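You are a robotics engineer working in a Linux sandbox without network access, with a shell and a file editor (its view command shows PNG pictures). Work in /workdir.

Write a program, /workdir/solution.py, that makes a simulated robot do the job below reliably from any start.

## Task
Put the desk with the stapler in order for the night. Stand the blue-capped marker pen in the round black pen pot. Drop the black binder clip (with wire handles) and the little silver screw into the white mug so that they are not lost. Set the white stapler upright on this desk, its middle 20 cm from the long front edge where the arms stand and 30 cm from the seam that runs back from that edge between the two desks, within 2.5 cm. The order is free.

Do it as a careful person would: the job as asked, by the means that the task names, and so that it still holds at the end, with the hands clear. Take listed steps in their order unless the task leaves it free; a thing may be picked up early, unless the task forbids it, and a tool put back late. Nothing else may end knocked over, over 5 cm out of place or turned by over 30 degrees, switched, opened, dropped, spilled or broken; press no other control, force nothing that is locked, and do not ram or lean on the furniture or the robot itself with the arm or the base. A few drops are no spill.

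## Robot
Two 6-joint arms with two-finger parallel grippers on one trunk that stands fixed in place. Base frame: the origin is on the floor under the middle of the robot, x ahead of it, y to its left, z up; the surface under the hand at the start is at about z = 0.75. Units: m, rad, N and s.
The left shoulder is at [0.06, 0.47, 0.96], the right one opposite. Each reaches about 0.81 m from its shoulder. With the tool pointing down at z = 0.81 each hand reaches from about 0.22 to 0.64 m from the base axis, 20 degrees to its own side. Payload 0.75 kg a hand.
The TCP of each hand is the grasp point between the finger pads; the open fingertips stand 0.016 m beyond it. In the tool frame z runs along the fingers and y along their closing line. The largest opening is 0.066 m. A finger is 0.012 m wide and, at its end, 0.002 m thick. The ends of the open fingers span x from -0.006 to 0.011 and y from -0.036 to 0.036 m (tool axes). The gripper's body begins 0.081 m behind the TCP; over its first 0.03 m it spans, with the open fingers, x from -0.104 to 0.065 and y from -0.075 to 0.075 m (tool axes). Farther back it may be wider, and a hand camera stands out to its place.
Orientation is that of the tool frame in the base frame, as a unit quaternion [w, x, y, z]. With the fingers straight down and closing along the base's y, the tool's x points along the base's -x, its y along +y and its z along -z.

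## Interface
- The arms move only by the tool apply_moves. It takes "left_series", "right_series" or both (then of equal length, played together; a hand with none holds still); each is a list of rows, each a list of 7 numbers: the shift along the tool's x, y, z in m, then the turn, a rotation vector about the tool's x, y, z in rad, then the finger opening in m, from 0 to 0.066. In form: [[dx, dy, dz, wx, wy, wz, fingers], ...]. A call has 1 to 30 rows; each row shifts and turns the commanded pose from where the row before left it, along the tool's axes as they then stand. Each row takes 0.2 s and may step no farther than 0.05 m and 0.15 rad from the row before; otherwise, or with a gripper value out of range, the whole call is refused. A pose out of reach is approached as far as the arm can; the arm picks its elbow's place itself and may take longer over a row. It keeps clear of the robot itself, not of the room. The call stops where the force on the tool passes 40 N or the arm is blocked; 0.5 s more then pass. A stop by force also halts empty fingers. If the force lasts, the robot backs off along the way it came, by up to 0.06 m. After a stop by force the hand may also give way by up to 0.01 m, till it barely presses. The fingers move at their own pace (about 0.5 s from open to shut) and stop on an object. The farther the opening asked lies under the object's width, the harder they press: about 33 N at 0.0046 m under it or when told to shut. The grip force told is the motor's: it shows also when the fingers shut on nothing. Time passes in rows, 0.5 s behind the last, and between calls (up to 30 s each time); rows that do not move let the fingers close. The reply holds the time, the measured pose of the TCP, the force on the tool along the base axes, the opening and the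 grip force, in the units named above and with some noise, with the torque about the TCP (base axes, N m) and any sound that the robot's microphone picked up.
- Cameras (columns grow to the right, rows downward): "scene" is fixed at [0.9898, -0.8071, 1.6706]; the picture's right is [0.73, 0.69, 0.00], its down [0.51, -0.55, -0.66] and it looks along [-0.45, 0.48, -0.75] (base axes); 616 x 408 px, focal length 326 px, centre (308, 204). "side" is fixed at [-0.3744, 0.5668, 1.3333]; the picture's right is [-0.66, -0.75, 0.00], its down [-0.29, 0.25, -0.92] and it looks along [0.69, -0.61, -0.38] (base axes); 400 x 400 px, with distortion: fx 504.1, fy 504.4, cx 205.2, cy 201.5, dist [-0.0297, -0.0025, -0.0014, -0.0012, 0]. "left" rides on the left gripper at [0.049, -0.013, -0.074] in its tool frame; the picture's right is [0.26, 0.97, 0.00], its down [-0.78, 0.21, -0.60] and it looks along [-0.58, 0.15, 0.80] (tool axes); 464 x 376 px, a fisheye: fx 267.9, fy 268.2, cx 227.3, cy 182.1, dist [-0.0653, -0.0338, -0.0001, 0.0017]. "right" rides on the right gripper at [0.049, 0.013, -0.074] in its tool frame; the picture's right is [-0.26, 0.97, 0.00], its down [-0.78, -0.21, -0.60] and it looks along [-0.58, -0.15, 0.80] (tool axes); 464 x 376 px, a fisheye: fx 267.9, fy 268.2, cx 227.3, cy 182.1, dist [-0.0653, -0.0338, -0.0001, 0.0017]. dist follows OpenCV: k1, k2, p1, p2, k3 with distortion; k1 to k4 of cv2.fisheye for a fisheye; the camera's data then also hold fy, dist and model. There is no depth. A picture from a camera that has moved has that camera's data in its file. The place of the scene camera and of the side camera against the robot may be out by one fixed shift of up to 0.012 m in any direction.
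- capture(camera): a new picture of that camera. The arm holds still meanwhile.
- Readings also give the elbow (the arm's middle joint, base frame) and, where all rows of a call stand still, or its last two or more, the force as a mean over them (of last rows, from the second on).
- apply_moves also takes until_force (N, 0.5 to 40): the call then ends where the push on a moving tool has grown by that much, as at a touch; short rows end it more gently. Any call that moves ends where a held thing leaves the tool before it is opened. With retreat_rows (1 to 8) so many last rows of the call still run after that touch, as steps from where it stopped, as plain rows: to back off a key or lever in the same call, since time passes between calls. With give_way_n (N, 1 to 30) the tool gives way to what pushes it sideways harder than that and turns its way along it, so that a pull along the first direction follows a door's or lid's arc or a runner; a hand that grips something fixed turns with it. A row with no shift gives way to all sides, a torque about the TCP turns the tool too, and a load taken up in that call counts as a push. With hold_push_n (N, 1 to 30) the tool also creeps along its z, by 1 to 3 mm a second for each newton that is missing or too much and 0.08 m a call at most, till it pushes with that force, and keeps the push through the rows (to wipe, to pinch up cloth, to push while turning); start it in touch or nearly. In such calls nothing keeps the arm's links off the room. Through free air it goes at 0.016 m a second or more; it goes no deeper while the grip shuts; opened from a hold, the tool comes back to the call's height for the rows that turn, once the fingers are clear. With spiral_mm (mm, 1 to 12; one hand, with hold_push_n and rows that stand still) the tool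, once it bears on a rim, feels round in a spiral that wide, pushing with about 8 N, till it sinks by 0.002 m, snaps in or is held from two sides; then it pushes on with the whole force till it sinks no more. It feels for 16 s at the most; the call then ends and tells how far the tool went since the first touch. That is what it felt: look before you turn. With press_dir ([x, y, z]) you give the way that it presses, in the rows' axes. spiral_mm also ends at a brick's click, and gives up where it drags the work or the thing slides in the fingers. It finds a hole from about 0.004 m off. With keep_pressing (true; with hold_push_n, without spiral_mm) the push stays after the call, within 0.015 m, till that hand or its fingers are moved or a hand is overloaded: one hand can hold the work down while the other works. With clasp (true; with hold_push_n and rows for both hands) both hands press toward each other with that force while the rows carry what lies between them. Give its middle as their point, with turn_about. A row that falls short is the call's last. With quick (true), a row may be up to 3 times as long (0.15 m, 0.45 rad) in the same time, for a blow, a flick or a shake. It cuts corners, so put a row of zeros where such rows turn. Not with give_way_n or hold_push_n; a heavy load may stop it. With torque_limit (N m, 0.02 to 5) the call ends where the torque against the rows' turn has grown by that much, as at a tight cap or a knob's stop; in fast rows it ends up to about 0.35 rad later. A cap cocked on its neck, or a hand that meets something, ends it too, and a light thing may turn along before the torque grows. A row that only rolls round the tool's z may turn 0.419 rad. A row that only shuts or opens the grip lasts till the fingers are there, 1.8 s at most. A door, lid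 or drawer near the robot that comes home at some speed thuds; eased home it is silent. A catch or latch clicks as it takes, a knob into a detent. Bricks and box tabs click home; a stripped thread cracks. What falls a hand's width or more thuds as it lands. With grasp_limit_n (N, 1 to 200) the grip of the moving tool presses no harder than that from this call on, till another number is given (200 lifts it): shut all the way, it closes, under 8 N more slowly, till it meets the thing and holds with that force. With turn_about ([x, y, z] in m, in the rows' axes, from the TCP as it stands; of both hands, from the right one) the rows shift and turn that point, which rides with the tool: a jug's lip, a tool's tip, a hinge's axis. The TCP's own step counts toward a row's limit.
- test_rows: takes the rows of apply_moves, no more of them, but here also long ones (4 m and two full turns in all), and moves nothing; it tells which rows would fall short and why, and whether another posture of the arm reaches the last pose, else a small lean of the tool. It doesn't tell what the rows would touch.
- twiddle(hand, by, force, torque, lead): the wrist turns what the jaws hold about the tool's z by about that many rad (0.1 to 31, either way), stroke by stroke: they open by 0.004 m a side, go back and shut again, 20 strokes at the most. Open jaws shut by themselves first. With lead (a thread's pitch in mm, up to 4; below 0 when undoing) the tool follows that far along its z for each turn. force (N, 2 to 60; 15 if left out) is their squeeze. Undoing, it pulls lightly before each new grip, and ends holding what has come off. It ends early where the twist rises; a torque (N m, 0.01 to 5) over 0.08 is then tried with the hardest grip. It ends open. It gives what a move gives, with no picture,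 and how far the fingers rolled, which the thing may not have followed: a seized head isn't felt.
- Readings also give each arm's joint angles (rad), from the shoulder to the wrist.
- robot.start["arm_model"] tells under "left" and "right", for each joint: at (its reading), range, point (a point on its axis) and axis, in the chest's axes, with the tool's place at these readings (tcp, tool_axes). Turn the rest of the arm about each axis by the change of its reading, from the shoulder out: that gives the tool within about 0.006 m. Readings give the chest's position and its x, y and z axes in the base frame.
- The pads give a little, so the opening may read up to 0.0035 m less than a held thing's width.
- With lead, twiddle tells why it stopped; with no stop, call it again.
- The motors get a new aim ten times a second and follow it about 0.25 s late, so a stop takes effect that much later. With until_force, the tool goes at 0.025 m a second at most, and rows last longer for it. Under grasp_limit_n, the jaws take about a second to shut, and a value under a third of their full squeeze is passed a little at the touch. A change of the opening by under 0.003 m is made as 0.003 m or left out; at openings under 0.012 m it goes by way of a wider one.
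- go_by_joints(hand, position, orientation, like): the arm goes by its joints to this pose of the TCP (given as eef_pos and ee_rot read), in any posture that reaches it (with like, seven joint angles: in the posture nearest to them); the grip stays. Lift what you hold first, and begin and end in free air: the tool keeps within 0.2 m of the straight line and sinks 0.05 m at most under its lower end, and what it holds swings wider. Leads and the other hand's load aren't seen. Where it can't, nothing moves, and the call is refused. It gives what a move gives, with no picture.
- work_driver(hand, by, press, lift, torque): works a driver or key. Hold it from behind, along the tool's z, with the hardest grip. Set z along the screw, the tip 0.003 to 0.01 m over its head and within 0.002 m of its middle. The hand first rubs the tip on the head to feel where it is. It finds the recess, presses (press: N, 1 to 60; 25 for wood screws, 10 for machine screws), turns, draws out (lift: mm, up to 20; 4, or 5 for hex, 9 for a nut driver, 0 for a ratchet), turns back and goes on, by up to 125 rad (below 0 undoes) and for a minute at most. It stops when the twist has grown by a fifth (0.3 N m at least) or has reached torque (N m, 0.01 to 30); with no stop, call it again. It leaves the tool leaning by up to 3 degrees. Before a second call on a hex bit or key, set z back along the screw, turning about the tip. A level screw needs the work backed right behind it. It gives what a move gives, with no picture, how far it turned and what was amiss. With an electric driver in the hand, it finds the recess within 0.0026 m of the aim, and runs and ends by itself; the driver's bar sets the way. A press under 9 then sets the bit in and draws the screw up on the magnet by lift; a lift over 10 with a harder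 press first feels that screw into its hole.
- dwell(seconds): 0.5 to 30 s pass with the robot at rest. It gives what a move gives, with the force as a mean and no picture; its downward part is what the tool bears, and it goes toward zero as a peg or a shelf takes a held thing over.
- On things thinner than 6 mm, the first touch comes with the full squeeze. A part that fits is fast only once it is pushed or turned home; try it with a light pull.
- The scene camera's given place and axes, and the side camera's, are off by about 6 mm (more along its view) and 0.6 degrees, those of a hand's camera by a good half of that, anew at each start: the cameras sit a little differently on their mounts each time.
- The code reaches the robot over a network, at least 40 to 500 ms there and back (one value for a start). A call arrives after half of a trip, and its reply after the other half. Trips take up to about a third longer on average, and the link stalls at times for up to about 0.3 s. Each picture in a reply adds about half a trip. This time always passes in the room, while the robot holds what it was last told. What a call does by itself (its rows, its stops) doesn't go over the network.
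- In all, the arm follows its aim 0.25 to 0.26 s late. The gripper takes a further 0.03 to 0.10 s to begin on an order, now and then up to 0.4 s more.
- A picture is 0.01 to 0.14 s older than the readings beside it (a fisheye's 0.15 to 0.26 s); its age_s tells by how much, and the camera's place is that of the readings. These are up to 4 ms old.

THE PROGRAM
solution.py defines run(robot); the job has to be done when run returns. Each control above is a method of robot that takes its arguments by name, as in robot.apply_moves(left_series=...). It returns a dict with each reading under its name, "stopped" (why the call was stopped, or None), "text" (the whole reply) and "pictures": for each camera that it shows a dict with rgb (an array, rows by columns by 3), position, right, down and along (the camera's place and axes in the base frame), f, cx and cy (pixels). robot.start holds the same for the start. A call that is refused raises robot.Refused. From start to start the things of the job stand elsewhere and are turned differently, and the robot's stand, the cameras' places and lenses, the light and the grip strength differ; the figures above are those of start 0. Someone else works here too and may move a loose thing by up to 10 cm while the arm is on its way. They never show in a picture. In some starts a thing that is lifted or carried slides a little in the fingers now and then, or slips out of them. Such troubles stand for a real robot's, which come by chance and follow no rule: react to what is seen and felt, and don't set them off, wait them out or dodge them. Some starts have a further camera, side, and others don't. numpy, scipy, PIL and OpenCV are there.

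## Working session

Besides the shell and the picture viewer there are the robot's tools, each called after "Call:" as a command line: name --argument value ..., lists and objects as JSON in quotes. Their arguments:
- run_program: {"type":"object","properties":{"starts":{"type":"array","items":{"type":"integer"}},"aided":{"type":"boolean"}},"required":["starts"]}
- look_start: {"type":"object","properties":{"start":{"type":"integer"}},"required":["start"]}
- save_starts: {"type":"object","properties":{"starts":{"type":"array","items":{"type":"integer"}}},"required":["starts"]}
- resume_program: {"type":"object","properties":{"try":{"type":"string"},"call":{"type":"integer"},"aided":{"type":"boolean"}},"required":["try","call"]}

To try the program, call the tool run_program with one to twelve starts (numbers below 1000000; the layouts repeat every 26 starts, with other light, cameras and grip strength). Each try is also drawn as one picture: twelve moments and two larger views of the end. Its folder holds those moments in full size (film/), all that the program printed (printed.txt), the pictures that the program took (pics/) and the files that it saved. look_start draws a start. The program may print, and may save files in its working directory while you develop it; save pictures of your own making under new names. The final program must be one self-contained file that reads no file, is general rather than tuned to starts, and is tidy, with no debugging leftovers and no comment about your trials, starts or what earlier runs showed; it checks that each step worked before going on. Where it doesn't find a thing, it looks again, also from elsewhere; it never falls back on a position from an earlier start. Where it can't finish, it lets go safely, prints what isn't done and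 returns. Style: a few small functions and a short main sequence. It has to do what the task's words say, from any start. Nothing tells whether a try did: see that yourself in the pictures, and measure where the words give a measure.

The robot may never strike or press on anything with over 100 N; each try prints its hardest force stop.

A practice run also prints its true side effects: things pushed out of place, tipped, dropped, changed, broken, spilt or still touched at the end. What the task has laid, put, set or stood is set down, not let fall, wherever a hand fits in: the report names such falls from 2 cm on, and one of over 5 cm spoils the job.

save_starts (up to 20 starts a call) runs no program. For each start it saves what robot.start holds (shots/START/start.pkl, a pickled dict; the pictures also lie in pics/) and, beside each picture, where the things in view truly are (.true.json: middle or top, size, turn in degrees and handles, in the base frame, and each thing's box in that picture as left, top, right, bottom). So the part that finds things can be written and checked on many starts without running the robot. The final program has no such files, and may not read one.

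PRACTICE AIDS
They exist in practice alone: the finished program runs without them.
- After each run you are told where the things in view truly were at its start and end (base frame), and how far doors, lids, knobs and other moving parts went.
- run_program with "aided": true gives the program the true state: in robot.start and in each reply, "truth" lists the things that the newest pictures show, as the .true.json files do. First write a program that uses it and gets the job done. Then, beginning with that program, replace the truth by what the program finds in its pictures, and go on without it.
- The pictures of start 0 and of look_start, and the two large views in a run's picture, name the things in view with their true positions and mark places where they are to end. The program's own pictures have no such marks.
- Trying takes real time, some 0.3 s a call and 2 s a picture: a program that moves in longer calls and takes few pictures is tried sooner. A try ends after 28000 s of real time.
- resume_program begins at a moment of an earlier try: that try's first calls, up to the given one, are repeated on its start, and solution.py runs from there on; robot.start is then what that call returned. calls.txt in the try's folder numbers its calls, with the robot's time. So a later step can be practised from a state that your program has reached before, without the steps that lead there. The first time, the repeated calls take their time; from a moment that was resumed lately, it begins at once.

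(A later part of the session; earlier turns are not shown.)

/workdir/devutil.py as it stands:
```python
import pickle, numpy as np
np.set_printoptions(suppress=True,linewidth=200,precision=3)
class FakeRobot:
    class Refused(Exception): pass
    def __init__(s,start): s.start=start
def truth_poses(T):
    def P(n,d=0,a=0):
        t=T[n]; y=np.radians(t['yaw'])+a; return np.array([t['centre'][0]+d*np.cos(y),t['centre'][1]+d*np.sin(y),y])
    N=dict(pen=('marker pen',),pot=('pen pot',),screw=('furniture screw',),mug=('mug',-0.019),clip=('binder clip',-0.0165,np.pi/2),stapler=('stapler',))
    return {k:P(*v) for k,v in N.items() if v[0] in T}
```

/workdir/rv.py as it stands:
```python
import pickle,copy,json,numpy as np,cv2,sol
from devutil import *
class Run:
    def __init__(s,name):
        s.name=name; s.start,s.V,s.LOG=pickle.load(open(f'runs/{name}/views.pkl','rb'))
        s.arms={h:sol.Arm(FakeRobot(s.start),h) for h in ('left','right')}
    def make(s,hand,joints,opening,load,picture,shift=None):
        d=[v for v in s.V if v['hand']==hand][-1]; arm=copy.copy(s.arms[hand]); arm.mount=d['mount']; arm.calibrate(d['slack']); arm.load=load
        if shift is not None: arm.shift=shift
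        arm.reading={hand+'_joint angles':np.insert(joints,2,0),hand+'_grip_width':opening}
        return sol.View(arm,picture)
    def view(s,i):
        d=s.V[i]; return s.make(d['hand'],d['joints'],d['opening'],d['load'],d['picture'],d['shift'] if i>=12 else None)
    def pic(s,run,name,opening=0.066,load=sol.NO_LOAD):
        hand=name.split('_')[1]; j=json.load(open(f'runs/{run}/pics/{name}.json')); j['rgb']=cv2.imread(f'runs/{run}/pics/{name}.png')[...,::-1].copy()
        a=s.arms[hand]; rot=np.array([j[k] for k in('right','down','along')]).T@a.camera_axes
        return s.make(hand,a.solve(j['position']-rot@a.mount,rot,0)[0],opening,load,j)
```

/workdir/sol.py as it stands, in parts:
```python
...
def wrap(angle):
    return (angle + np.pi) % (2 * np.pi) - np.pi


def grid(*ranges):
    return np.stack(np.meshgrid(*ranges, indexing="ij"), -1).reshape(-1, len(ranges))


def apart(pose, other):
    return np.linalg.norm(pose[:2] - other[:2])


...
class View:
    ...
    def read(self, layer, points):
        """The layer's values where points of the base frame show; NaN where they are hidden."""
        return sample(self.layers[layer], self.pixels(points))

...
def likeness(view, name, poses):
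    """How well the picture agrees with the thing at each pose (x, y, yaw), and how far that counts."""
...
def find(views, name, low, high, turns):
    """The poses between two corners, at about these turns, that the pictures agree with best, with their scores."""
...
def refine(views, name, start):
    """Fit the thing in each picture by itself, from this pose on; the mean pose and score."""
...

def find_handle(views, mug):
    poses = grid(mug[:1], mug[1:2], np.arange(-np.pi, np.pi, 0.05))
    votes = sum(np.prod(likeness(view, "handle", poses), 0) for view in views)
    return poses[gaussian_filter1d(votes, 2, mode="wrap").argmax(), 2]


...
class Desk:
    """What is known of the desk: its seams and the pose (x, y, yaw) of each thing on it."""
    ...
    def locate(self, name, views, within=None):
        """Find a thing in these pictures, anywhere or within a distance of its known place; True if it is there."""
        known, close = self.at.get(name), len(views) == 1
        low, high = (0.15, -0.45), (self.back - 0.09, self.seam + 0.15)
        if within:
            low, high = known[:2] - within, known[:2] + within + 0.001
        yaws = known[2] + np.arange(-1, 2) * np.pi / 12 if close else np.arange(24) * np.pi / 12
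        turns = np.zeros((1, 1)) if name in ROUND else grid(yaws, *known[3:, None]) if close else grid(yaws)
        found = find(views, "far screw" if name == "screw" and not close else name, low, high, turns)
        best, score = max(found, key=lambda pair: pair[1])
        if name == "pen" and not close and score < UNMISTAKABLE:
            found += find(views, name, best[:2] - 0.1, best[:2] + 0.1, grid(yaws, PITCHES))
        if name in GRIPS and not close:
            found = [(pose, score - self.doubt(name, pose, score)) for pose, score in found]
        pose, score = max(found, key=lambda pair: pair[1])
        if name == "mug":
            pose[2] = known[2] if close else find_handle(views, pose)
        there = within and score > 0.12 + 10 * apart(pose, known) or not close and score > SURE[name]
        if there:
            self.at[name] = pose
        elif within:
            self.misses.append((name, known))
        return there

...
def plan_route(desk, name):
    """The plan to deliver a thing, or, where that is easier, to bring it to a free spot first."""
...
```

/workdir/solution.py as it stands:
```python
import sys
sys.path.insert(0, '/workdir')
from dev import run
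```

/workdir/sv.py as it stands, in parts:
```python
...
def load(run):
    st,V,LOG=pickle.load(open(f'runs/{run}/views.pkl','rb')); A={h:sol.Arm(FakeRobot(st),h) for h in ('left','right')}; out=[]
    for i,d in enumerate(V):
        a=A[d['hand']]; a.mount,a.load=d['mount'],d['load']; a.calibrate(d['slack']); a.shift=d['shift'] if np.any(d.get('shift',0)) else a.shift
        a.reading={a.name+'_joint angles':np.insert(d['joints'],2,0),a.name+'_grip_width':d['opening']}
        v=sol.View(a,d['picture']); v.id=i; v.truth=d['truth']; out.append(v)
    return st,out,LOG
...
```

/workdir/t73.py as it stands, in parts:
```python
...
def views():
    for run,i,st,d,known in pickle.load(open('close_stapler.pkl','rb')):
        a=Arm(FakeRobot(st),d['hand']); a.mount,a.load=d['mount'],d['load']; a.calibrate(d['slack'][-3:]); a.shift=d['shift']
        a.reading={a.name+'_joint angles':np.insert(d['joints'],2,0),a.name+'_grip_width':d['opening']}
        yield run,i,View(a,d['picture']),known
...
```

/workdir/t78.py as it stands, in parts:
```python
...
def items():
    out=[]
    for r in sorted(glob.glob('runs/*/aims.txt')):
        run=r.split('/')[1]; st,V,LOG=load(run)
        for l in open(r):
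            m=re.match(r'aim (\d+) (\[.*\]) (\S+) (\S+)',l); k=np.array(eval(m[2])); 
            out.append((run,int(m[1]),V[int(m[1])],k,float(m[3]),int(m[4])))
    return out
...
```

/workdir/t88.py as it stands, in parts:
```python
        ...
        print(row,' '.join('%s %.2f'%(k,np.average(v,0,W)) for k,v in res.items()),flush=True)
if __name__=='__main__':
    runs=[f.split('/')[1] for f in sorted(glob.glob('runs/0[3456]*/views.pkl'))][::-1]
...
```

View /workdir/runs/063_start379/film.png

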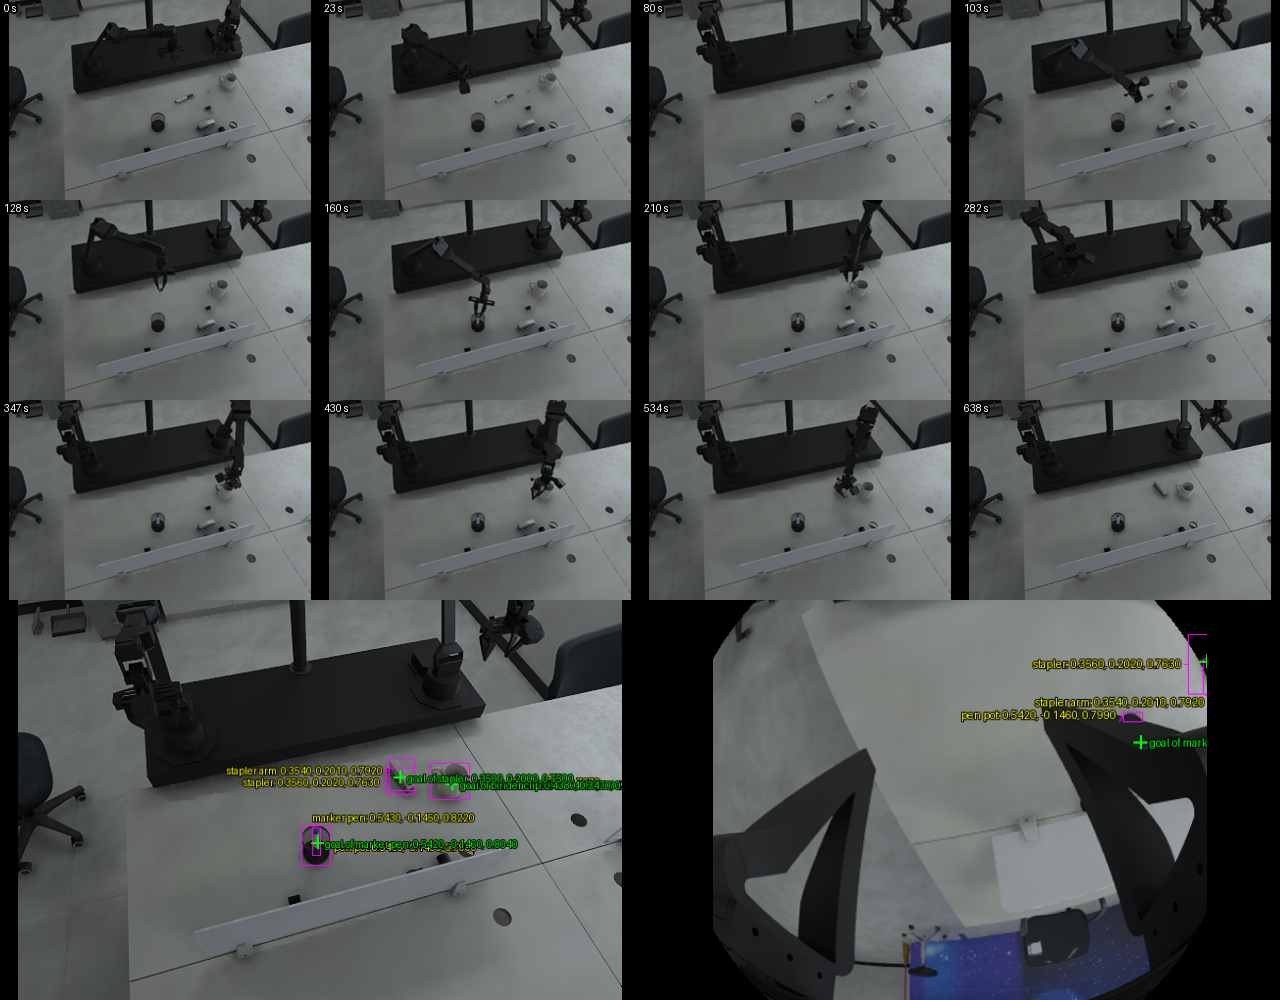

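```bash
cd /workdir && cp sol_v19.py solution.py && ls runs/063_start379/film runs/063_start379/pics | grep -v json | tr '\n' ' '; cat runs/063_start379/printed.txt | cut -c1-300; python - <<'E'
import cv2,glob,numpy as np
fs=sorted(glob.glob('runs/063_start379/film/*.png'))
ims=[]
for f in fs:
    im=cv2.imread(f); h,w=im.shape[:2]
    c=im[int(h*.22):int(h*.68),int(w*.5):int(w*.88)]
    c=cv2.resize(c,(400,320),interpolation=cv2.INTER_CUBIC); c=cv2.convertScaleAbs(c,alpha=1.6)
    cv2.putText(c,f.split('/')[-1],(5,20),0,0.6,(0,255,255),2); ims.append(c)
cv2.imwrite('v/a.png',np.vstack([np.hstack(ims[i:i+4]) for i in (0,4,8)]))
E
grep -n capture runs/063_start379/calls.txt | cut -c1-60 | sed -n 13,45p
```

```text
runs/063_start379/film: 00_0s.png 01_23s.png 02_80s.png 03_103s.png 04_128s.png 05_160s.png 06_210s.png 07_282s.png 08_347s.png 09_430s.png 10_534s.png 11_638s.png  runs/063_start379/pics: 000_left.png 000_right.png 000_scene.png 000_side.png 004_left.png 006_left.png 009_left.png 011_left.png 013_left.png 016_left.png 020_right.png 023_right.png 025_right.png 027_right.png 030_right.png 032_right.png 038_left.png 044_left.png 050_right.png 058_right.png 074_right.png 098_right.png 140_right.png 150_right.png 156_left.png 158_left.png 161_left.png 167_left.png 170_left.png 176_left.png 181_left.png 194_left.png 196_left.png 198_left.png 200_left.png 203_left.png 205_left.png 207_left.png 211_right.png 213_right.png 215_right.png 218_right.png 220_right.png 222_right.png 230_left.png 235_left.png 250_left.png 274_left.png 276_left.png 295_left.png 300_left.png 302_left.png 307_left.png 321_left.png 340_left.png 356_left.png 362_left.png 365_left.png 369_left.png 372_left.png 378_left.png 392_left.png 439_left.png 441_left.png 444_left.png 450_left.png 459_left.png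 504_left.png 506_left.png 509_left.png 516_left.png 525_left.png 569_left.png 572_left.png 574_left.png something is in the way above the screw
32:32 66.1 s capture
37:37 77.7 s capture
42:42 84.8 s capture
48:48 92.5 s capture
62:62 105.4 s capture
83:83 127.3 s capture
120:120 162.9 s capture
129:129 176.0 s capture
134:134 182.1 s capture
136:136 183.8 s capture
139:139 187.0 s capture
144:144 193.4 s capture
147:147 196.9 s capture
152:152 202.8 s capture
157:157 207.9 s capture
168:168 221.4 s capture
170:170 223.0 s capture
172:172 224.9 s capture
174:174 226.7 s capture
176:176 233.4 s capture
178:178 235.3 s capture
180:180 237.3 s capture
184:184 241.6 s capture
186:186 243.6 s capture
188:188 245.4 s capture
190:190 246.7 s capture
192:192 248.5 s capture
194:194 250.4 s capture
201:201 288.5 s capture
206:206 293.3 s capture
220:220 306.6 s capture
242:242 331.0 s capture
244:244 332.2 s capture
```

View /workdir/v/a.png

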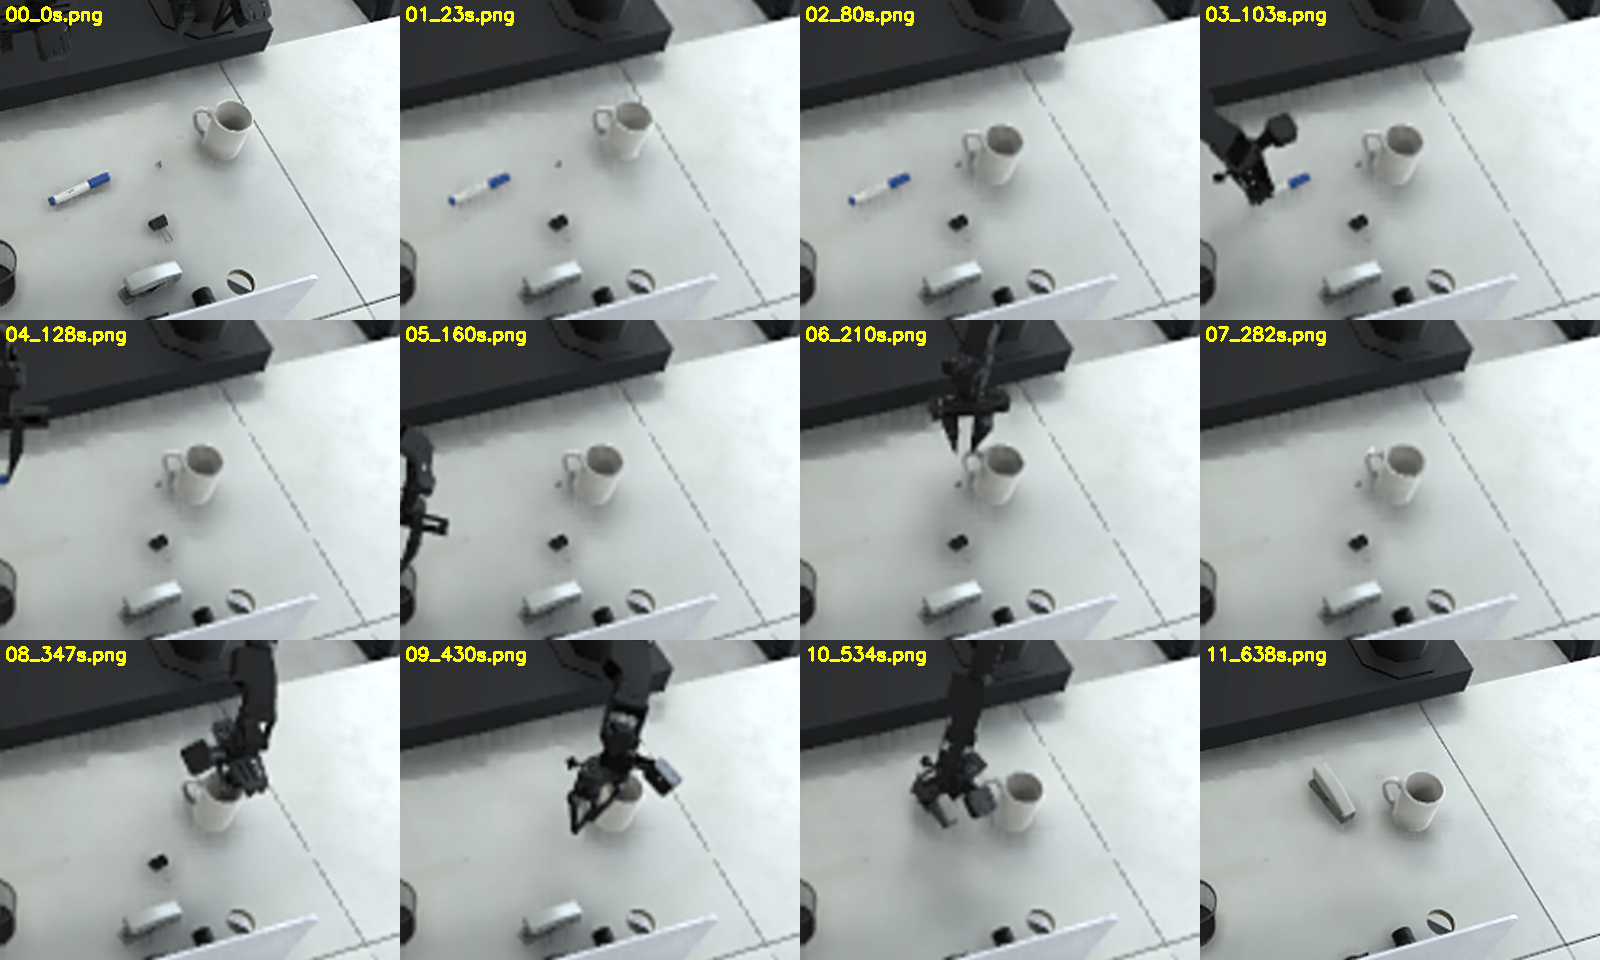

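```bash
cd /workdir && sed -n 1,45p runs/063_start379/calls.txt | cut -c1-100 | tr '\n' ';'; python - <<'E'
import cv2,glob,numpy as np,json
ims=[]
for n in ['004_left','009_left','013_left','016_left','030_right','032_right','038_left','044_left']:
    im=cv2.imread(f'runs/063_start379/pics/{n}.png'); j=json.load(open(f'runs/063_start379/pics/{n}.json'))
    cv2.putText(im,n+' '+str(np.round(j['position'],3)),(5,20),0,0.55,(0,255,255),2); ims.append(im)
cv2.imwrite('v/a.png',np.vstack([np.hstack(ims[i:i+4]) for i in (0,4)]))
E
echo; sed -n 1,75p runs/064_start379/trace.txt | cut -c1-100
```

```text
1 6.6 s apply_moves;2 8.1 s go_by_joints;3 8.1 s capture;4 9.9 s go_by_joints;5 10.0 s capture;6 11.7 s go_by_joints;7 11.7 s capture;8 13.0 s go_by_joints;9 13.1 s capture;10 14.8 s go_by_joints;11 14.9 s capture;12 16.7 s go_by_joints;13 16.8 s capture;14 18.6 s go_by_joints;15 19.9 s go_by_joints;16 21.4 s go_by_joints;17 21.4 s capture;18 23.2 s go_by_joints;19 23.3 s capture;20 25.0 s go_by_joints;21 25.1 s capture;22 26.4 s go_by_joints;23 26.5 s capture;24 28.2 s go_by_joints;25 28.3 s capture;26 30.1 s go_by_joints;27 30.2 s capture;28 61.5 s go_by_joints;29 62.9 s go_by_joints;30 64.5 s go_by_joints;31 66.1 s go_by_joints;32 66.1 s capture;33 72.8 s apply_moves;34 74.4 s go_by_joints;35 76.0 s go_by_joints;36 77.6 s go_by_joints;37 77.7 s capture;38 80.5 s go_by_joints;39 81.9 s go_by_joints;40 83.3 s go_by_joints;41 84.7 s go_by_joints;42 84.8 s capture;43 86.7 s go_by_joints;44 88.4 s go_by_joints;45 90.1 s go_by_joints;
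    #1 t7 apply r n30 d(17,-464,-121) p (274,-474,1135) F (10,0,9) w 66.0  
  swung to (275,-473,1135)
    #2 t8 go_by l n1 d(0,0,0) p (280,360,1039) F (12,-8,4) w 66.0  
  swung to (281,360,1039)
  look 0 left
    #4 t10 go_by l n1 d(0,0,0) p (390,200,1040) F (-18,12,-11) w 66.0  
  swung to (390,200,1040)
  look 1 left
    #6 t12 go_by l n1 d(0,0,0) p (480,380,1039) F (-23,6,-10) w 66.0  
  swung to (481,380,1039)
  look 2 left
    #8 t13 go_by l n1 d(0,0,0) p (480,300,1040) F (22,-12,7) w 66.0  
  swung to (480,299,1040)
  look 3 left
    #10 t15 go_by l n1 d(0,0,0) p (400,401,1042) F (13,-6,5) w 66.0  
  swung to (401,400,1042)
  look 4 left
    #12 t16 go_by l n1 d(0,0,0) p (390,120,1040) F (-13,19,-10) w 66.0  
  swung to (390,120,1040)
  look 5 left
slack (-10,0,0,32,-41,0) mount (503,-103,-759)
    #14 t18 go_by l n1 d(0,0,0) p (384,342,1120) F (14,-8,8) w 66.0  
    #15 t20 go_by l n1 d(0,0,0) p (262,476,1134) F (9,-0,8) w 66.0  
  swung to (264,477,1134)
    #16 t21 go_by r n1 d(0,0,0) p (280,-361,1041) F (2,1,5) w 66.0  
  swung to (280,-361,1041)
  look 6 right
    #18 t23 go_by r n1 d(0,0,0) p (389,-200,1040) F (-18,-13,-10) w 66.0  
  swung to (389,-200,1040)
  look 7 right
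    #20 t25 go_by r n1 d(0,0,0) p (480,-380,1040) F (-23,-6,-10) w 66.0  
  swung to (481,-379,1040)
  look 8 right
    #22 t26 go_by r n1 d(0,0,0) p (480,-300,1039) F (23,13,8) w 66.0  
  swung to (480,-300,1038)
  look 9 right
    #24 t28 go_by r n1 d(0,0,0) p (400,-400,1041) F (13,7,5) w 66.0  
  swung to (400,-400,1041)
  look 10 right
    #26 t30 go_by r n1 d(0,0,0) p (390,-120,1040) F (-13,-20,-10) w 66.0  
  swung to (390,-120,1039)
  look 11 right
slack (-2,0,0,6,10,2) mount (460,118,-752)
seam (504)
seam (774)
  find pot 0 12 -> (542,-143) (0) score 0.63 next 0.24 err (-0,3) 0
  find mug 0 12 -> (383,404) (0) score 0.76 next 0.47 err (7,4) 0
handle 121 -137.0
  find stapler 0 12 -> (626,126) (279) score 0.67 next 0.34 err (5,-3) -0
  find pen 0 12 -> (399,76) (100) score 0.80 next 0.50 err (2,-0) 0
  find clip 0 12 -> (513,194) (10) score 0.82 next 0.51 err (6,-4) -1
  find screw 0 12 -> (388,252) (0) score 0.73 next 0.52 err (5,-2) 0
    #28 t61 go_by r n1 d(0,0,0) p (392,-336,1118) F (14,8,8) w 66.0  
    #29 t62 go_by r n1 d(0,0,0) p (280,-470,1134) F (10,1,7) w 66.0  
  swung to (280,-468,1134)
    #30 t64 go_by l n1 d(0,0,0) p (520,456,1073) F (-17,-2,-7) w 66.0  
    #31 t66 go_by l n1 d(0,0,0) p (716,485,896) F (-29,-5,-1) w 66.0  
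  swung to (717,502,905)
  look 12 left
    #33 t72 apply l n30 d(3,24,-46) p (685,480,913) F (28,4,-1) w 66.0  
    #34 t74 go_by l n1 d(0,0,0) p (583,451,909) F (21,1,-2) w 66.0  
    #35 t76 go_by l n1 d(0,0,0) p (470,455,908) F (16,-0,-2) w 66.0  
    #36 t77 go_by l n1 d(0,0,0) p (363,485,916) F (14,-2,-3) w 66.0  
  swung to (361,484,910)
  look 13 left
seam (505)
seam (774)
    #38 t80 go_by l n1 d(0,0,0) p (262,477,1133) F (-0,-1,-9) w 66.0  
  swung to (264,478,1133)
    #39 t81 go_by r n1 d(0,0,0) p (395,-398,1111) F (-13,-3,-9) w 66.0  
    #40 t83 go_by r n1 d(0,0,0) p (481,-289,1048) F (-17,-7,-7) w 66.0  
    #41 t84 go_by r n1 d(0,0,0) p (517,-160,948) F (-18,-12,-3) w 66.0  
  swung to (518,-160,947)
  look 14 right
  find pot 14 1 -> (543,-140) (0) score 0.81  err (1,6) 0
```

View /workdir/v/a.png

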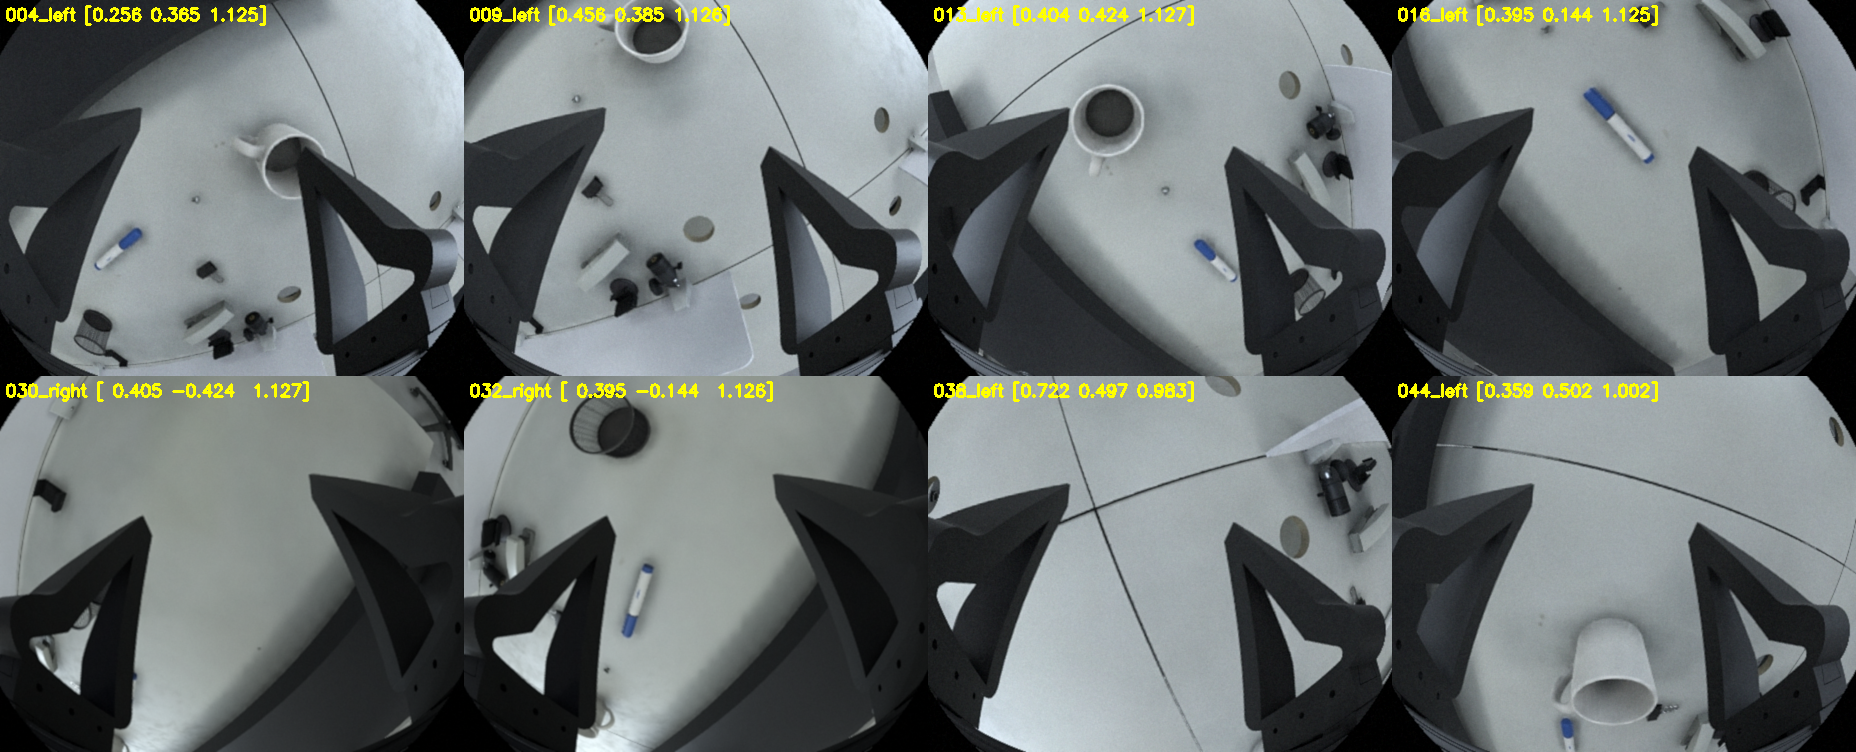

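```bash
cd /workdir && grep -H "^handle" runs/*/trace.txt | awk '{d=($2-$3+540)%360-180; n++; if (d>12||d<-12) print $0,d} END{print n}' | cut -c1-80 | tail -40; cat > t90.py <<'E'
import glob,pickle,numpy as np
for f in sorted(glob.glob('runs/*/views.pkl')):
    try: st,V,L=pickle.load(open(f,'rb'))
    except Exception as e: continue
    last={}
    for i,v in enumerate(V):
        for t in v.get('truth') or []:
            if t['name'] in('mug','pen pot'):
                c=np.array(t['centre'])
                if t['name'] in last and np.linalg.norm(c-last[t['name']][0])>0.015: print(f,i,t['name'],last[t['name']],c,t['yaw'])
                last[t['name']]=(c,t['yaw'],i)
E
timeout 500 python t90.py
```

```text
runs/037_start19/trace.txt:handle 170 None 170
runs/037_start19/trace.txt:handle -108 None -108
runs/037_start21/trace.txt:handle -169 None -169
runs/037_start21/trace.txt:handle -169 None -169
runs/037_start24/trace.txt:handle -171 None -171
runs/037_start24/trace.txt:handle -171 None -171
runs/037_start9/trace.txt:handle 161 None 161
runs/037_start9/trace.txt:handle 161 None 161
runs/038_start20/trace.txt:handle 55 None 55
runs/038_start20/trace.txt:handle 49 None 49
runs/038_start20/trace.txt:handle 52 None 52
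runs/039_start20/trace.txt:handle 55 None 55
runs/040_start24/trace.txt:handle -171 None -171
runs/041_start20/trace.txt:handle 55 None 55
runs/044_start322/trace.txt:handle 170 None 170
runs/045_start20/trace.txt:handle 55 None 55
runs/045_start20/trace.txt:handle 49 None 49
runs/045_start20/trace.txt:handle 49 None 49
runs/045_start20/trace.txt:handle 49 None 49
runs/045_start20/trace.txt:handle 49 None 49
runs/045_start24/trace.txt:handle -171 None -171
runs/045_start312/trace.txt:handle 101 None 101
runs/045_start312/trace.txt:handle 101 None 101
runs/045_start322/trace.txt:handle 170 None 170
runs/045_start322/trace.txt:handle 170 None 170
runs/045_start322/trace.txt:handle 170 None 170
runs/045_start322/trace.txt:handle 170 None 170
runs/045_start322/trace.txt:handle 170 None 170
runs/045_start325/trace.txt:handle -28 None -28
runs/045_start325/trace.txt:handle -28 None -28
runs/045_start325/trace.txt:handle -28 None -28
runs/045_start325/trace.txt:handle -31 None -31
runs/045_start325/trace.txt:handle -31 None -31
runs/045_start325/trace.txt:handle -28 None -28
runs/046_start20/trace.txt:handle 49 None 49
runs/046_start322/trace.txt:handle 170 None 170
runs/046_start322/trace.txt:handle 170 None 170
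runs/046_start325/trace.txt:handle -28 None -28
runs/064_start379/trace.txt:handle 121 -137.0 -102
353
runs/015_start0/views.pkl 13 mug (array([0.344, 0.243, 0.797]), 99.0, 12) [0.431 0.288 0.797] 98.0
runs/019_start84/views.pkl 13 mug (array([0.442, 0.328, 0.797]), 119.0, 12) [0.486 0.356 0.797] 119.0
```

```bash
cd /workdir && grep -H "^handle" runs/*/trace.txt | grep -v None | awk '{d=($2-$3+540)%360-180; n++; if (d>8||d<-8) print $0,d} END{print n}' | cut -c1-80 | tail; cat > t91.py <<'E'
from rv import *
from sol import *
R=Run('064_start379')
names=['156_left','158_left','161_left','167_left','170_left','176_left','181_left']
vs=[R.pic('063_start379',n) for n in names]
T=np.array([0.425+0.019*np.cos(np.radians(44)),0.335+0.019*np.sin(np.radians(44)),np.radians(-136)])
ims=[]
for n,v in zip(names,vs):
    p,s=refine([v],'mug',T*[1,1,0]); print(n,((p-T)[:2]*1e3).round(),round(s,2),np.degrees(find_handle([v],p)).round())
    im=v.picture['rgb'][...,::-1].copy(); cv2.putText(im,n,(5,20),0,0.55,(0,255,255),2); ims.append(im)
ims.append(ims[0]*0)
cv2.imwrite('v/a.png',np.vstack([np.hstack(ims[i:i+4]) for i in (0,4)]))
F=max(find(vs[1:4],'mug',T[:2]-0.1,T[:2]+0.1,np.zeros((1,1))),key=lambda a:a[1]); print(F,np.degrees(find_handle(vs[1:4],F[0])))
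S=[R.view(i) for i in range(12)]; P=np.array([.383,.404,0]); T=np.array([.376,.400,0])
poses=grid(P[:1],P[1:2],np.arange(-np.pi,np.pi,0.05))
for i,v in enumerate(S):
    s,w=likeness(v,'handle',poses)
    if w.max()>0.05:
        p,sc=refine([v],'mug',P); k=np.argmin(abs(poses[:,2]-np.radians(-137))); k2=np.argmin(abs(poses[:,2]-np.radians(121)))
        s2,w2=likeness(v,'handle',grid(p[:1],p[1:2],poses[:,2]))
        print(i,((p-T)[:2]*1e3).round(),round(sc,2),'true %.2f w %.2f false %.2f w %.2f'%(s[k-2:k+3].max(),w[k],s[k2],w[k2]),'| own: true %.2f false %.2f best %.2f at %.0f'%(s2[k-2:k+3].max(),s2[k2],s2.max(),np.degrees(poses[s2.argmax(),2])))
E
python t91.py
```

```text
runs/022_start15/trace.txt:handle 109 -137.0 -114
runs/022_start15/trace.txt:handle 109 -137.0 -114
runs/023_start14/trace.txt:handle 35 -7.0 42
runs/023_start15/trace.txt:handle 109 -137.0 -114
runs/033_start227/trace.txt:handle 104 -108.0 -148
runs/033_start227/trace.txt:handle 138 -119.0 -103
runs/033_start227/trace.txt:handle 138 -119.0 -103
runs/033_start227/trace.txt:handle 138 -119.0 -103
runs/064_start379/trace.txt:handle 121 -137.0 -102
293
156_left [ 7. -4.] 0.08 -108.0
158_left [-5. -0.] -0.01 -48.0
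161_left [ 7. -1.] 0.09 -25.0
167_left [-9. -9.] -0.01 -108.0
170_left [-3.  3.] 0.03 0.0
176_left [0. 0.] 0.0 -177.0
181_left [0. 0.] 0.0 172.0
(array([0.419, 0.326, 0.   ]), np.float64(0.623932206736919)) -74.00280790079808
0 [7. 4.] 0.0 true 0.30 w 0.70 false -0.06 w 0.70 | own: true 0.30 false -0.06 best 0.98 at 66
1 [ 3. -3.] -0.03 true -0.05 w 0.53 false 0.04 w 0.53 | own: true 0.19 false -0.03 best 0.24 at -94
2 [6. 7.] 0.86 true 0.40 w 0.80 false 0.00 w 0.00 | own: true 0.49 false 0.00 best 0.49 at -137
3 [ 9. -1.] 0.8 true 0.51 w 0.74 false 0.00 w 0.00 | own: true 0.46 false 0.00 best 0.46 at -140
4 [6. 4.] 0.86 true 0.30 w 0.79 false 0.00 w 0.66 | own: true 0.26 false -0.00 best 0.26 at -140
```

View /workdir/v/a.png

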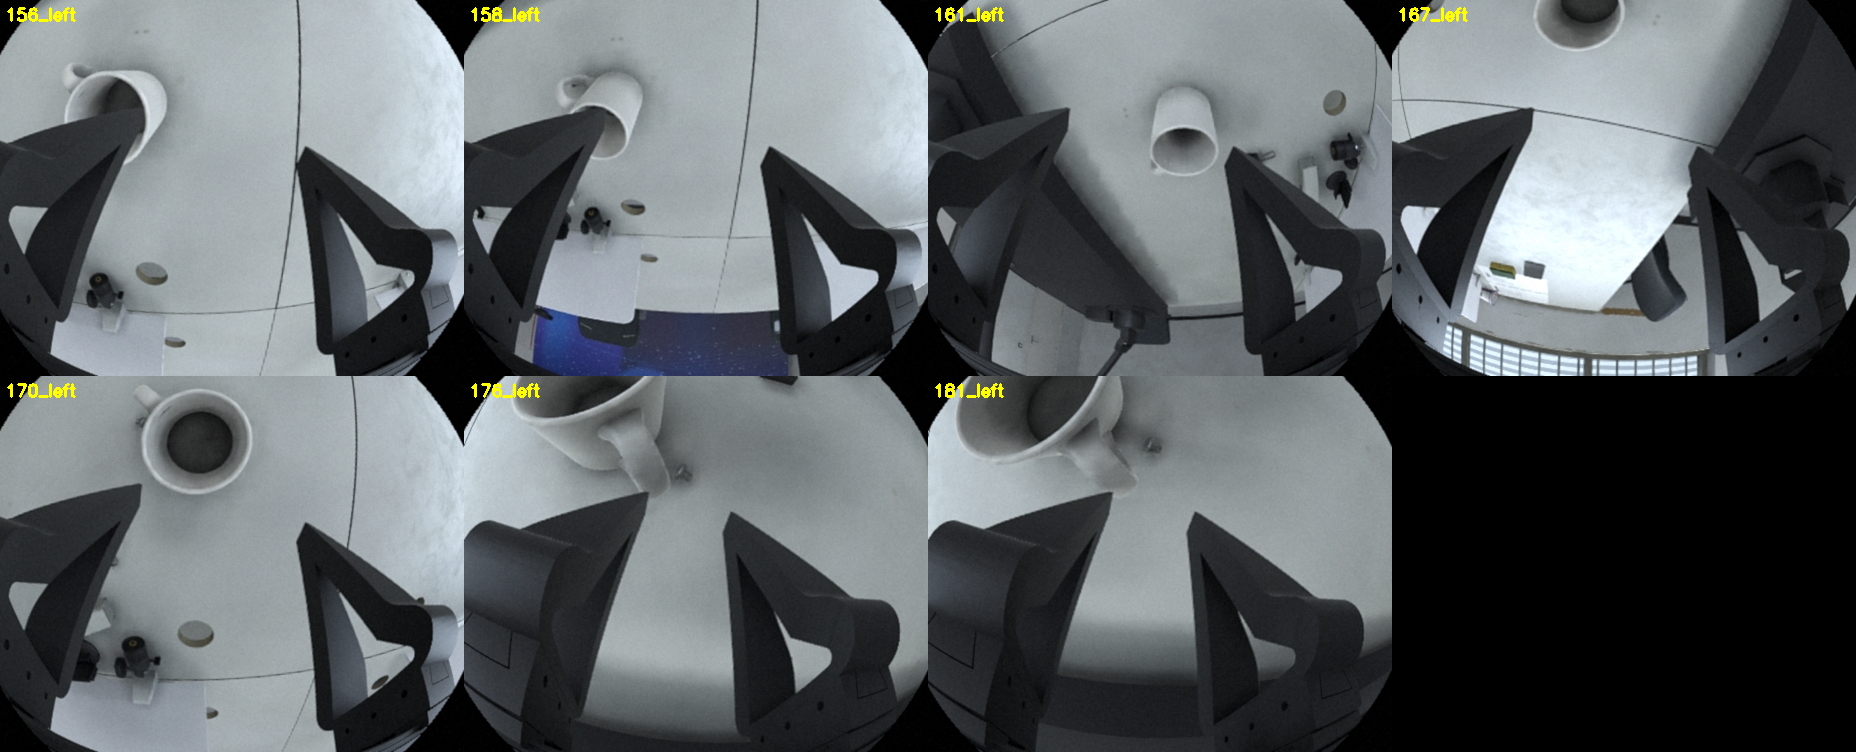

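```bash
cd /workdir && cat > t92.py <<'E'
from rv import *
from sol import *
import glob
from multiprocessing import Pool
cv2.setNumThreads(1)
A=np.arange(-np.pi,np.pi,0.05)
def job(run):
    out=[]
    try: R=Run(run)
    except Exception as e: return out
    for v in R.V:
        if len(v['slack'])==3: v['slack']=np.r_[0,0,0,v['slack']]
    for l in R.LOG:
        if l['name']!='mug' or l['truth'] is None or l['score']<0.3 or apart(l['pose'],l['truth'])>0.03: continue
        try: vs=[R.view(i) for i in l['views']]
        except Exception as e: print(run,repr(e)[:60]); break
        P=l['pose']; per=[]
        for v in vs:
            s,w=likeness(v,'handle',grid(P[:1],P[1:2],A))
            if w.max()<0.02: continue
            p,sc=refine([v],'mug',P); s2,w2=likeness(v,'handle',grid(p[:1],p[1:2],A))
            per.append(dict(s=s,w=w,s2=s2,w2=w2,sc=sc,slant=apart(v.eye,P)/(v.eye[2]-0.84),load=len(v.load)))
        out.append(dict(run=run,v=l['views'][0],n=len(vs),T=l['truth'][2],per=per))
    return out
if __name__=='__main__':
    runs=[f.split('/')[1] for f in sorted(glob.glob('runs/0[23456]*/views.pkl'))]
    with Pool(2) as P: O=[r for o in P.map(job,runs,1) for r in o]
    pickle.dump(O,open('handle.pkl','wb')); print(len(O),len({o['run'] for o in O}))
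E
OMP_NUM_THREADS=1 timeout 560 python t92.py 2>&1 | tail -8
```

```text
313 39
```

```bash
cd /workdir && cat > t93.py <<'E'
import pickle,numpy as np
from scipy.ndimage import gaussian_filter1d
from sol import wrap
O=pickle.load(open('handle.pkl','rb')); A=np.arange(-np.pi,np.pi,0.05)
V={'old':lambda p:p['s']*p['w'],
'clip':lambda p:p['s'].clip(0)*p['w'],
'clip/slant':lambda p:p['s'].clip(0)*p['w']*np.exp(-(p['slant']/0.35)**2),
'own':lambda p:p['s2'].clip(0)*p['w2'],
'own*sc':lambda p:p['s2'].clip(0)*p['w2']*max(p['sc'],0),
'own*sc/slant':lambda p:p['s2'].clip(0)*p['w2']*max(p['sc'],0)*np.exp(-(p['slant']/0.35)**2),
}
for kind,sel in (('survey',lambda o:o['n']==12),('inspect',lambda o:o['n']==3),('close',lambda o:o['n']==1 and o['per'] and not o['per'][0]['load']),('close+load',lambda o:o['n']==1 and o['per'] and o['per'][0]['load'])):
  for k,f in V.items():
    r=[]
    for o in filter(sel,O):
        v=gaussian_filter1d(sum(f(p) for p in o['per']),2 if k=='old' else 1,mode='wrap'); near=abs(wrap(A-o['T']))<0.3
        r.append((v[near].max(),v[~near].max()))
    r=np.array(r)
    if len(r): print(kind,k,len(r),'wrong',(r[:,0]<=r[:,1]).sum(),'true',np.percentile(r[:,0],[0,10,50]).round(2),'false',np.percentile(r[:,1],[50,90,100]).round(2),'ratio',np.sort(r[:,1]/r[:,0].clip(1e-3))[-5:].round(2), 'wrong false max %.2f'%r[r[:,0]<=r[:,1],1].max(initial=0))
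E
python t93.py
```

```text
survey old 72 wrong 3 true [-0.16 -0.02  0.28] false [-0.13 -0.04 -0.01] ratio [-0.09 -0.09 -0.06 -0.05 -0.05] wrong false max 0.00
survey clip 72 wrong 0 true [0.41 0.64 1.02] false [0.12 0.22 0.35] ratio [0.28 0.28 0.33 0.34 0.35] wrong false max 0.00
survey clip/slant 72 wrong 0 true [0.01 0.08 0.25] false [0.02 0.05 0.09] ratio [0.5  0.52 0.61 0.67 0.71] wrong false max 0.00
survey own 72 wrong 0 true [0.55 0.78 1.26] false [0.11 0.19 0.35] ratio [0.23 0.24 0.24 0.25 0.26] wrong false max 0.00
survey own*sc 72 wrong 0 true [0.39 0.59 0.93] false [0.08 0.14 0.26] ratio [0.23 0.24 0.25 0.26 0.31] wrong false max 0.00
survey own*sc/slant 72 wrong 0 true [0.01 0.06 0.2 ] false [0.02 0.04 0.09] ratio [0.37 0.38 0.44 0.46 0.67] wrong false max 0.00
close old 162 wrong 2 true [-0.    0.07  0.17] false [0.   0.03 0.12] ratio [0.62 0.76 0.78 1.25 1.68] wrong false max 0.08
close clip 162 wrong 5 true [0.   0.33 0.53] false [0.03 0.09 0.26] ratio [ 1.11  1.33  1.36  4.61 18.69] wrong false max 0.23
close clip/slant 162 wrong 5 true [0.   0.33 0.53] false [0.03 0.09 0.26] ratio [ 1.11  1.33  1.36  4.6  18.67] wrong false max 0.23
close own 162 wrong 5 true [0.   0.33 0.53] false [0.03 0.09 0.26] ratio [ 1.11  1.33  1.36  4.61 18.69] wrong false max 0.23
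close own*sc 162 wrong 5 true [0.   0.29 0.47] false [0.03 0.08 0.23] ratio [ 1.11  1.33  1.36  4.1  16.54] wrong false max 0.21
close own*sc/slant 162 wrong 5 true [0.   0.29 0.47] false [0.03 0.08 0.23] ratio [ 1.11  1.33  1.36  4.1  16.53] wrong false max 0.21
close+load old 79 wrong 23 true [-0.    0.    0.08] false [0.01 0.03 0.15] ratio [ 25.26  39.48  46.11  54.37 149.62] wrong false max 0.15
close+load clip 79 wrong 23 true [0.   0.   0.34] false [0.04 0.09 0.33] ratio [ 86.99  94.11 123.15 127.77 325.45] wrong false max 0.33
close+load clip/slant 79 wrong 23 true [0.  0.  0.2] false [0.03 0.08 0.15] ratio [ 56.66  60.56  93.31 125.57 134.87] wrong false max 0.13
close+load own 79 wrong 23 true [0.   0.   0.34] false [0.04 0.09 0.33] ratio [ 86.99  94.11 123.15 127.77 325.45] wrong false max 0.33
close+load own*sc 79 wrong 23 true [0.  0.  0.3] false [0.04 0.08 0.28] ratio [ 71.95  83.53 108.78 111.45 280.9 ] wrong false max 0.28
close+load own*sc/slant 79 wrong 23 true [0.   0.   0.18] false [0.03 0.06 0.14] ratio [ 48.92  51.75  82.83 109.53 116.4 ] wrong false max 0.12
```

```bash
cd /workdir && python - <<'E'
s=open('sol.py').read()
def rep(a,b):
    global s
    assert s.count(a)==1,a
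    s=s.replace(a,b)
rep('''def find_handle(views, mug):
    poses = grid(mug[:1], mug[1:2], np.arange(-np.pi, np.pi, 0.05))
    votes = sum(np.prod(likeness(view, "handle", poses), 0) for view in views)
    return poses[gaussian_filter1d(votes, 2, mode="wrap").argmax(), 2]
''','''def find_handle(views, mug, known):
    """The way that the mug's handle points; as at its known pose where the pictures hide it."""
    poses = grid(mug[:1], mug[1:2], np.arange(-np.pi, np.pi, 0.05))
    votes = sum(np.prod(likeness(view, "handle", poses), 0).clip(0) for view in views)
    votes = gaussian_filter1d(votes, 1, mode="wrap")
    return poses[votes.argmax(), 2] if known is None or votes.max() > 0.35 else known[2]
''')
rep("pose[2] = known[2] if close else find_handle(views, pose)","pose[2] = find_handle(views, pose, known)")
open('sol.py','w').write(s)
E
cat > t94.py <<'E'
from rv import *
from sol import *
R=Run('064_start379'); U='063_start379'
d=Desk(FakeRobot(R.start)); d.seam,d.back=.505,.774
d.at={k:np.array(v) for k,v in dict(pot=[.542,-.143,0],mug=[.383,.404,-2.39],stapler=[.626,.126,4.87],clip=[.513,.194,.17],screw=[.388,.252,0]).items()}
vs=[R.pic(U,n) for n in ['158_left','161_left','167_left']]
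print(d.locate('mug',vs,0.12),d.at['mug']); print(d.locate('mug',[R.pic(U,'170_left')],0.027),d.at['mug'])
for yaw in (0,np.radians(-111)):
  for h in (-137,-74,121):
    d.at['screw'][2]=yaw; d.at['mug'][2]=np.radians(h)
    c,hold,g,spot=plan_route(d,'screw'); print(yaw,h,hold.arm.name,round(c,2),round(g.cost,2),g.stops[0],g.rot[:,2],g.rot[:,1],spot)
ims=[]
for n in ['230_left','235_left','250_left','274_left','276_left','295_left']:
    im=cv2.imread(f'runs/{U}/pics/{n}.png'); cv2.putText(im,n,(5,20),0,0.55,(0,255,255),2); ims.append(im)
cv2.imwrite('v/a.png',np.vstack([np.hstack(ims[i:i+3]) for i in (0,3)]))
for n in ['274_left','276_left','300_left']:
    print(n,max(find([R.pic(U,n,0.005 if n<'3' else .066)],'mug',(.38,.28),(.48,.39),np.zeros((1,1))),key=lambda a:a[1]))
E
python t94.py
```

```text
True [ 0.419  0.326 -2.39 ]
True [ 0.416  0.318 -2.392]
0 -137 left 3.66 3.5 [0.388 0.244 0.766] [ 0.     0.407 -0.914] [ 1. -0.  0.] None
0 -74 left 2.13 1.97 [0.38  0.25  0.766] [ 0.393  0.105 -0.914] [ 0.259 -0.966  0.   ] None
0 121 left 2.13 1.97 [0.38  0.25  0.766] [ 0.393  0.105 -0.914] [ 0.259 -0.966  0.   ] None
-1.9373154697137058 -137 left 3.9 3.77 [0.389 0.245 0.766] [-0.043  0.272 -0.961] [0.988 0.156 0.   ] None
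-1.9373154697137058 -74 left 1.58 1.41 [0.385 0.245 0.766] [ 0.146  0.38  -0.914] [ 0.934 -0.358  0.   ] None
-1.9373154697137058 121 left 0.85 0.72 [0.389 0.254 0.769] [ 0.099  0.257 -0.961] [-0.934  0.358 -0.   ] None
274_left (array([0.439, 0.35 , 0.   ]), np.float64(0.8574255070043272))
276_left (array([0.444, 0.35 , 0.   ]), np.float64(0.8740803372687637))
300_left (array([0.441, 0.349, 0.   ]), np.float64(0.8817555301753085))
```

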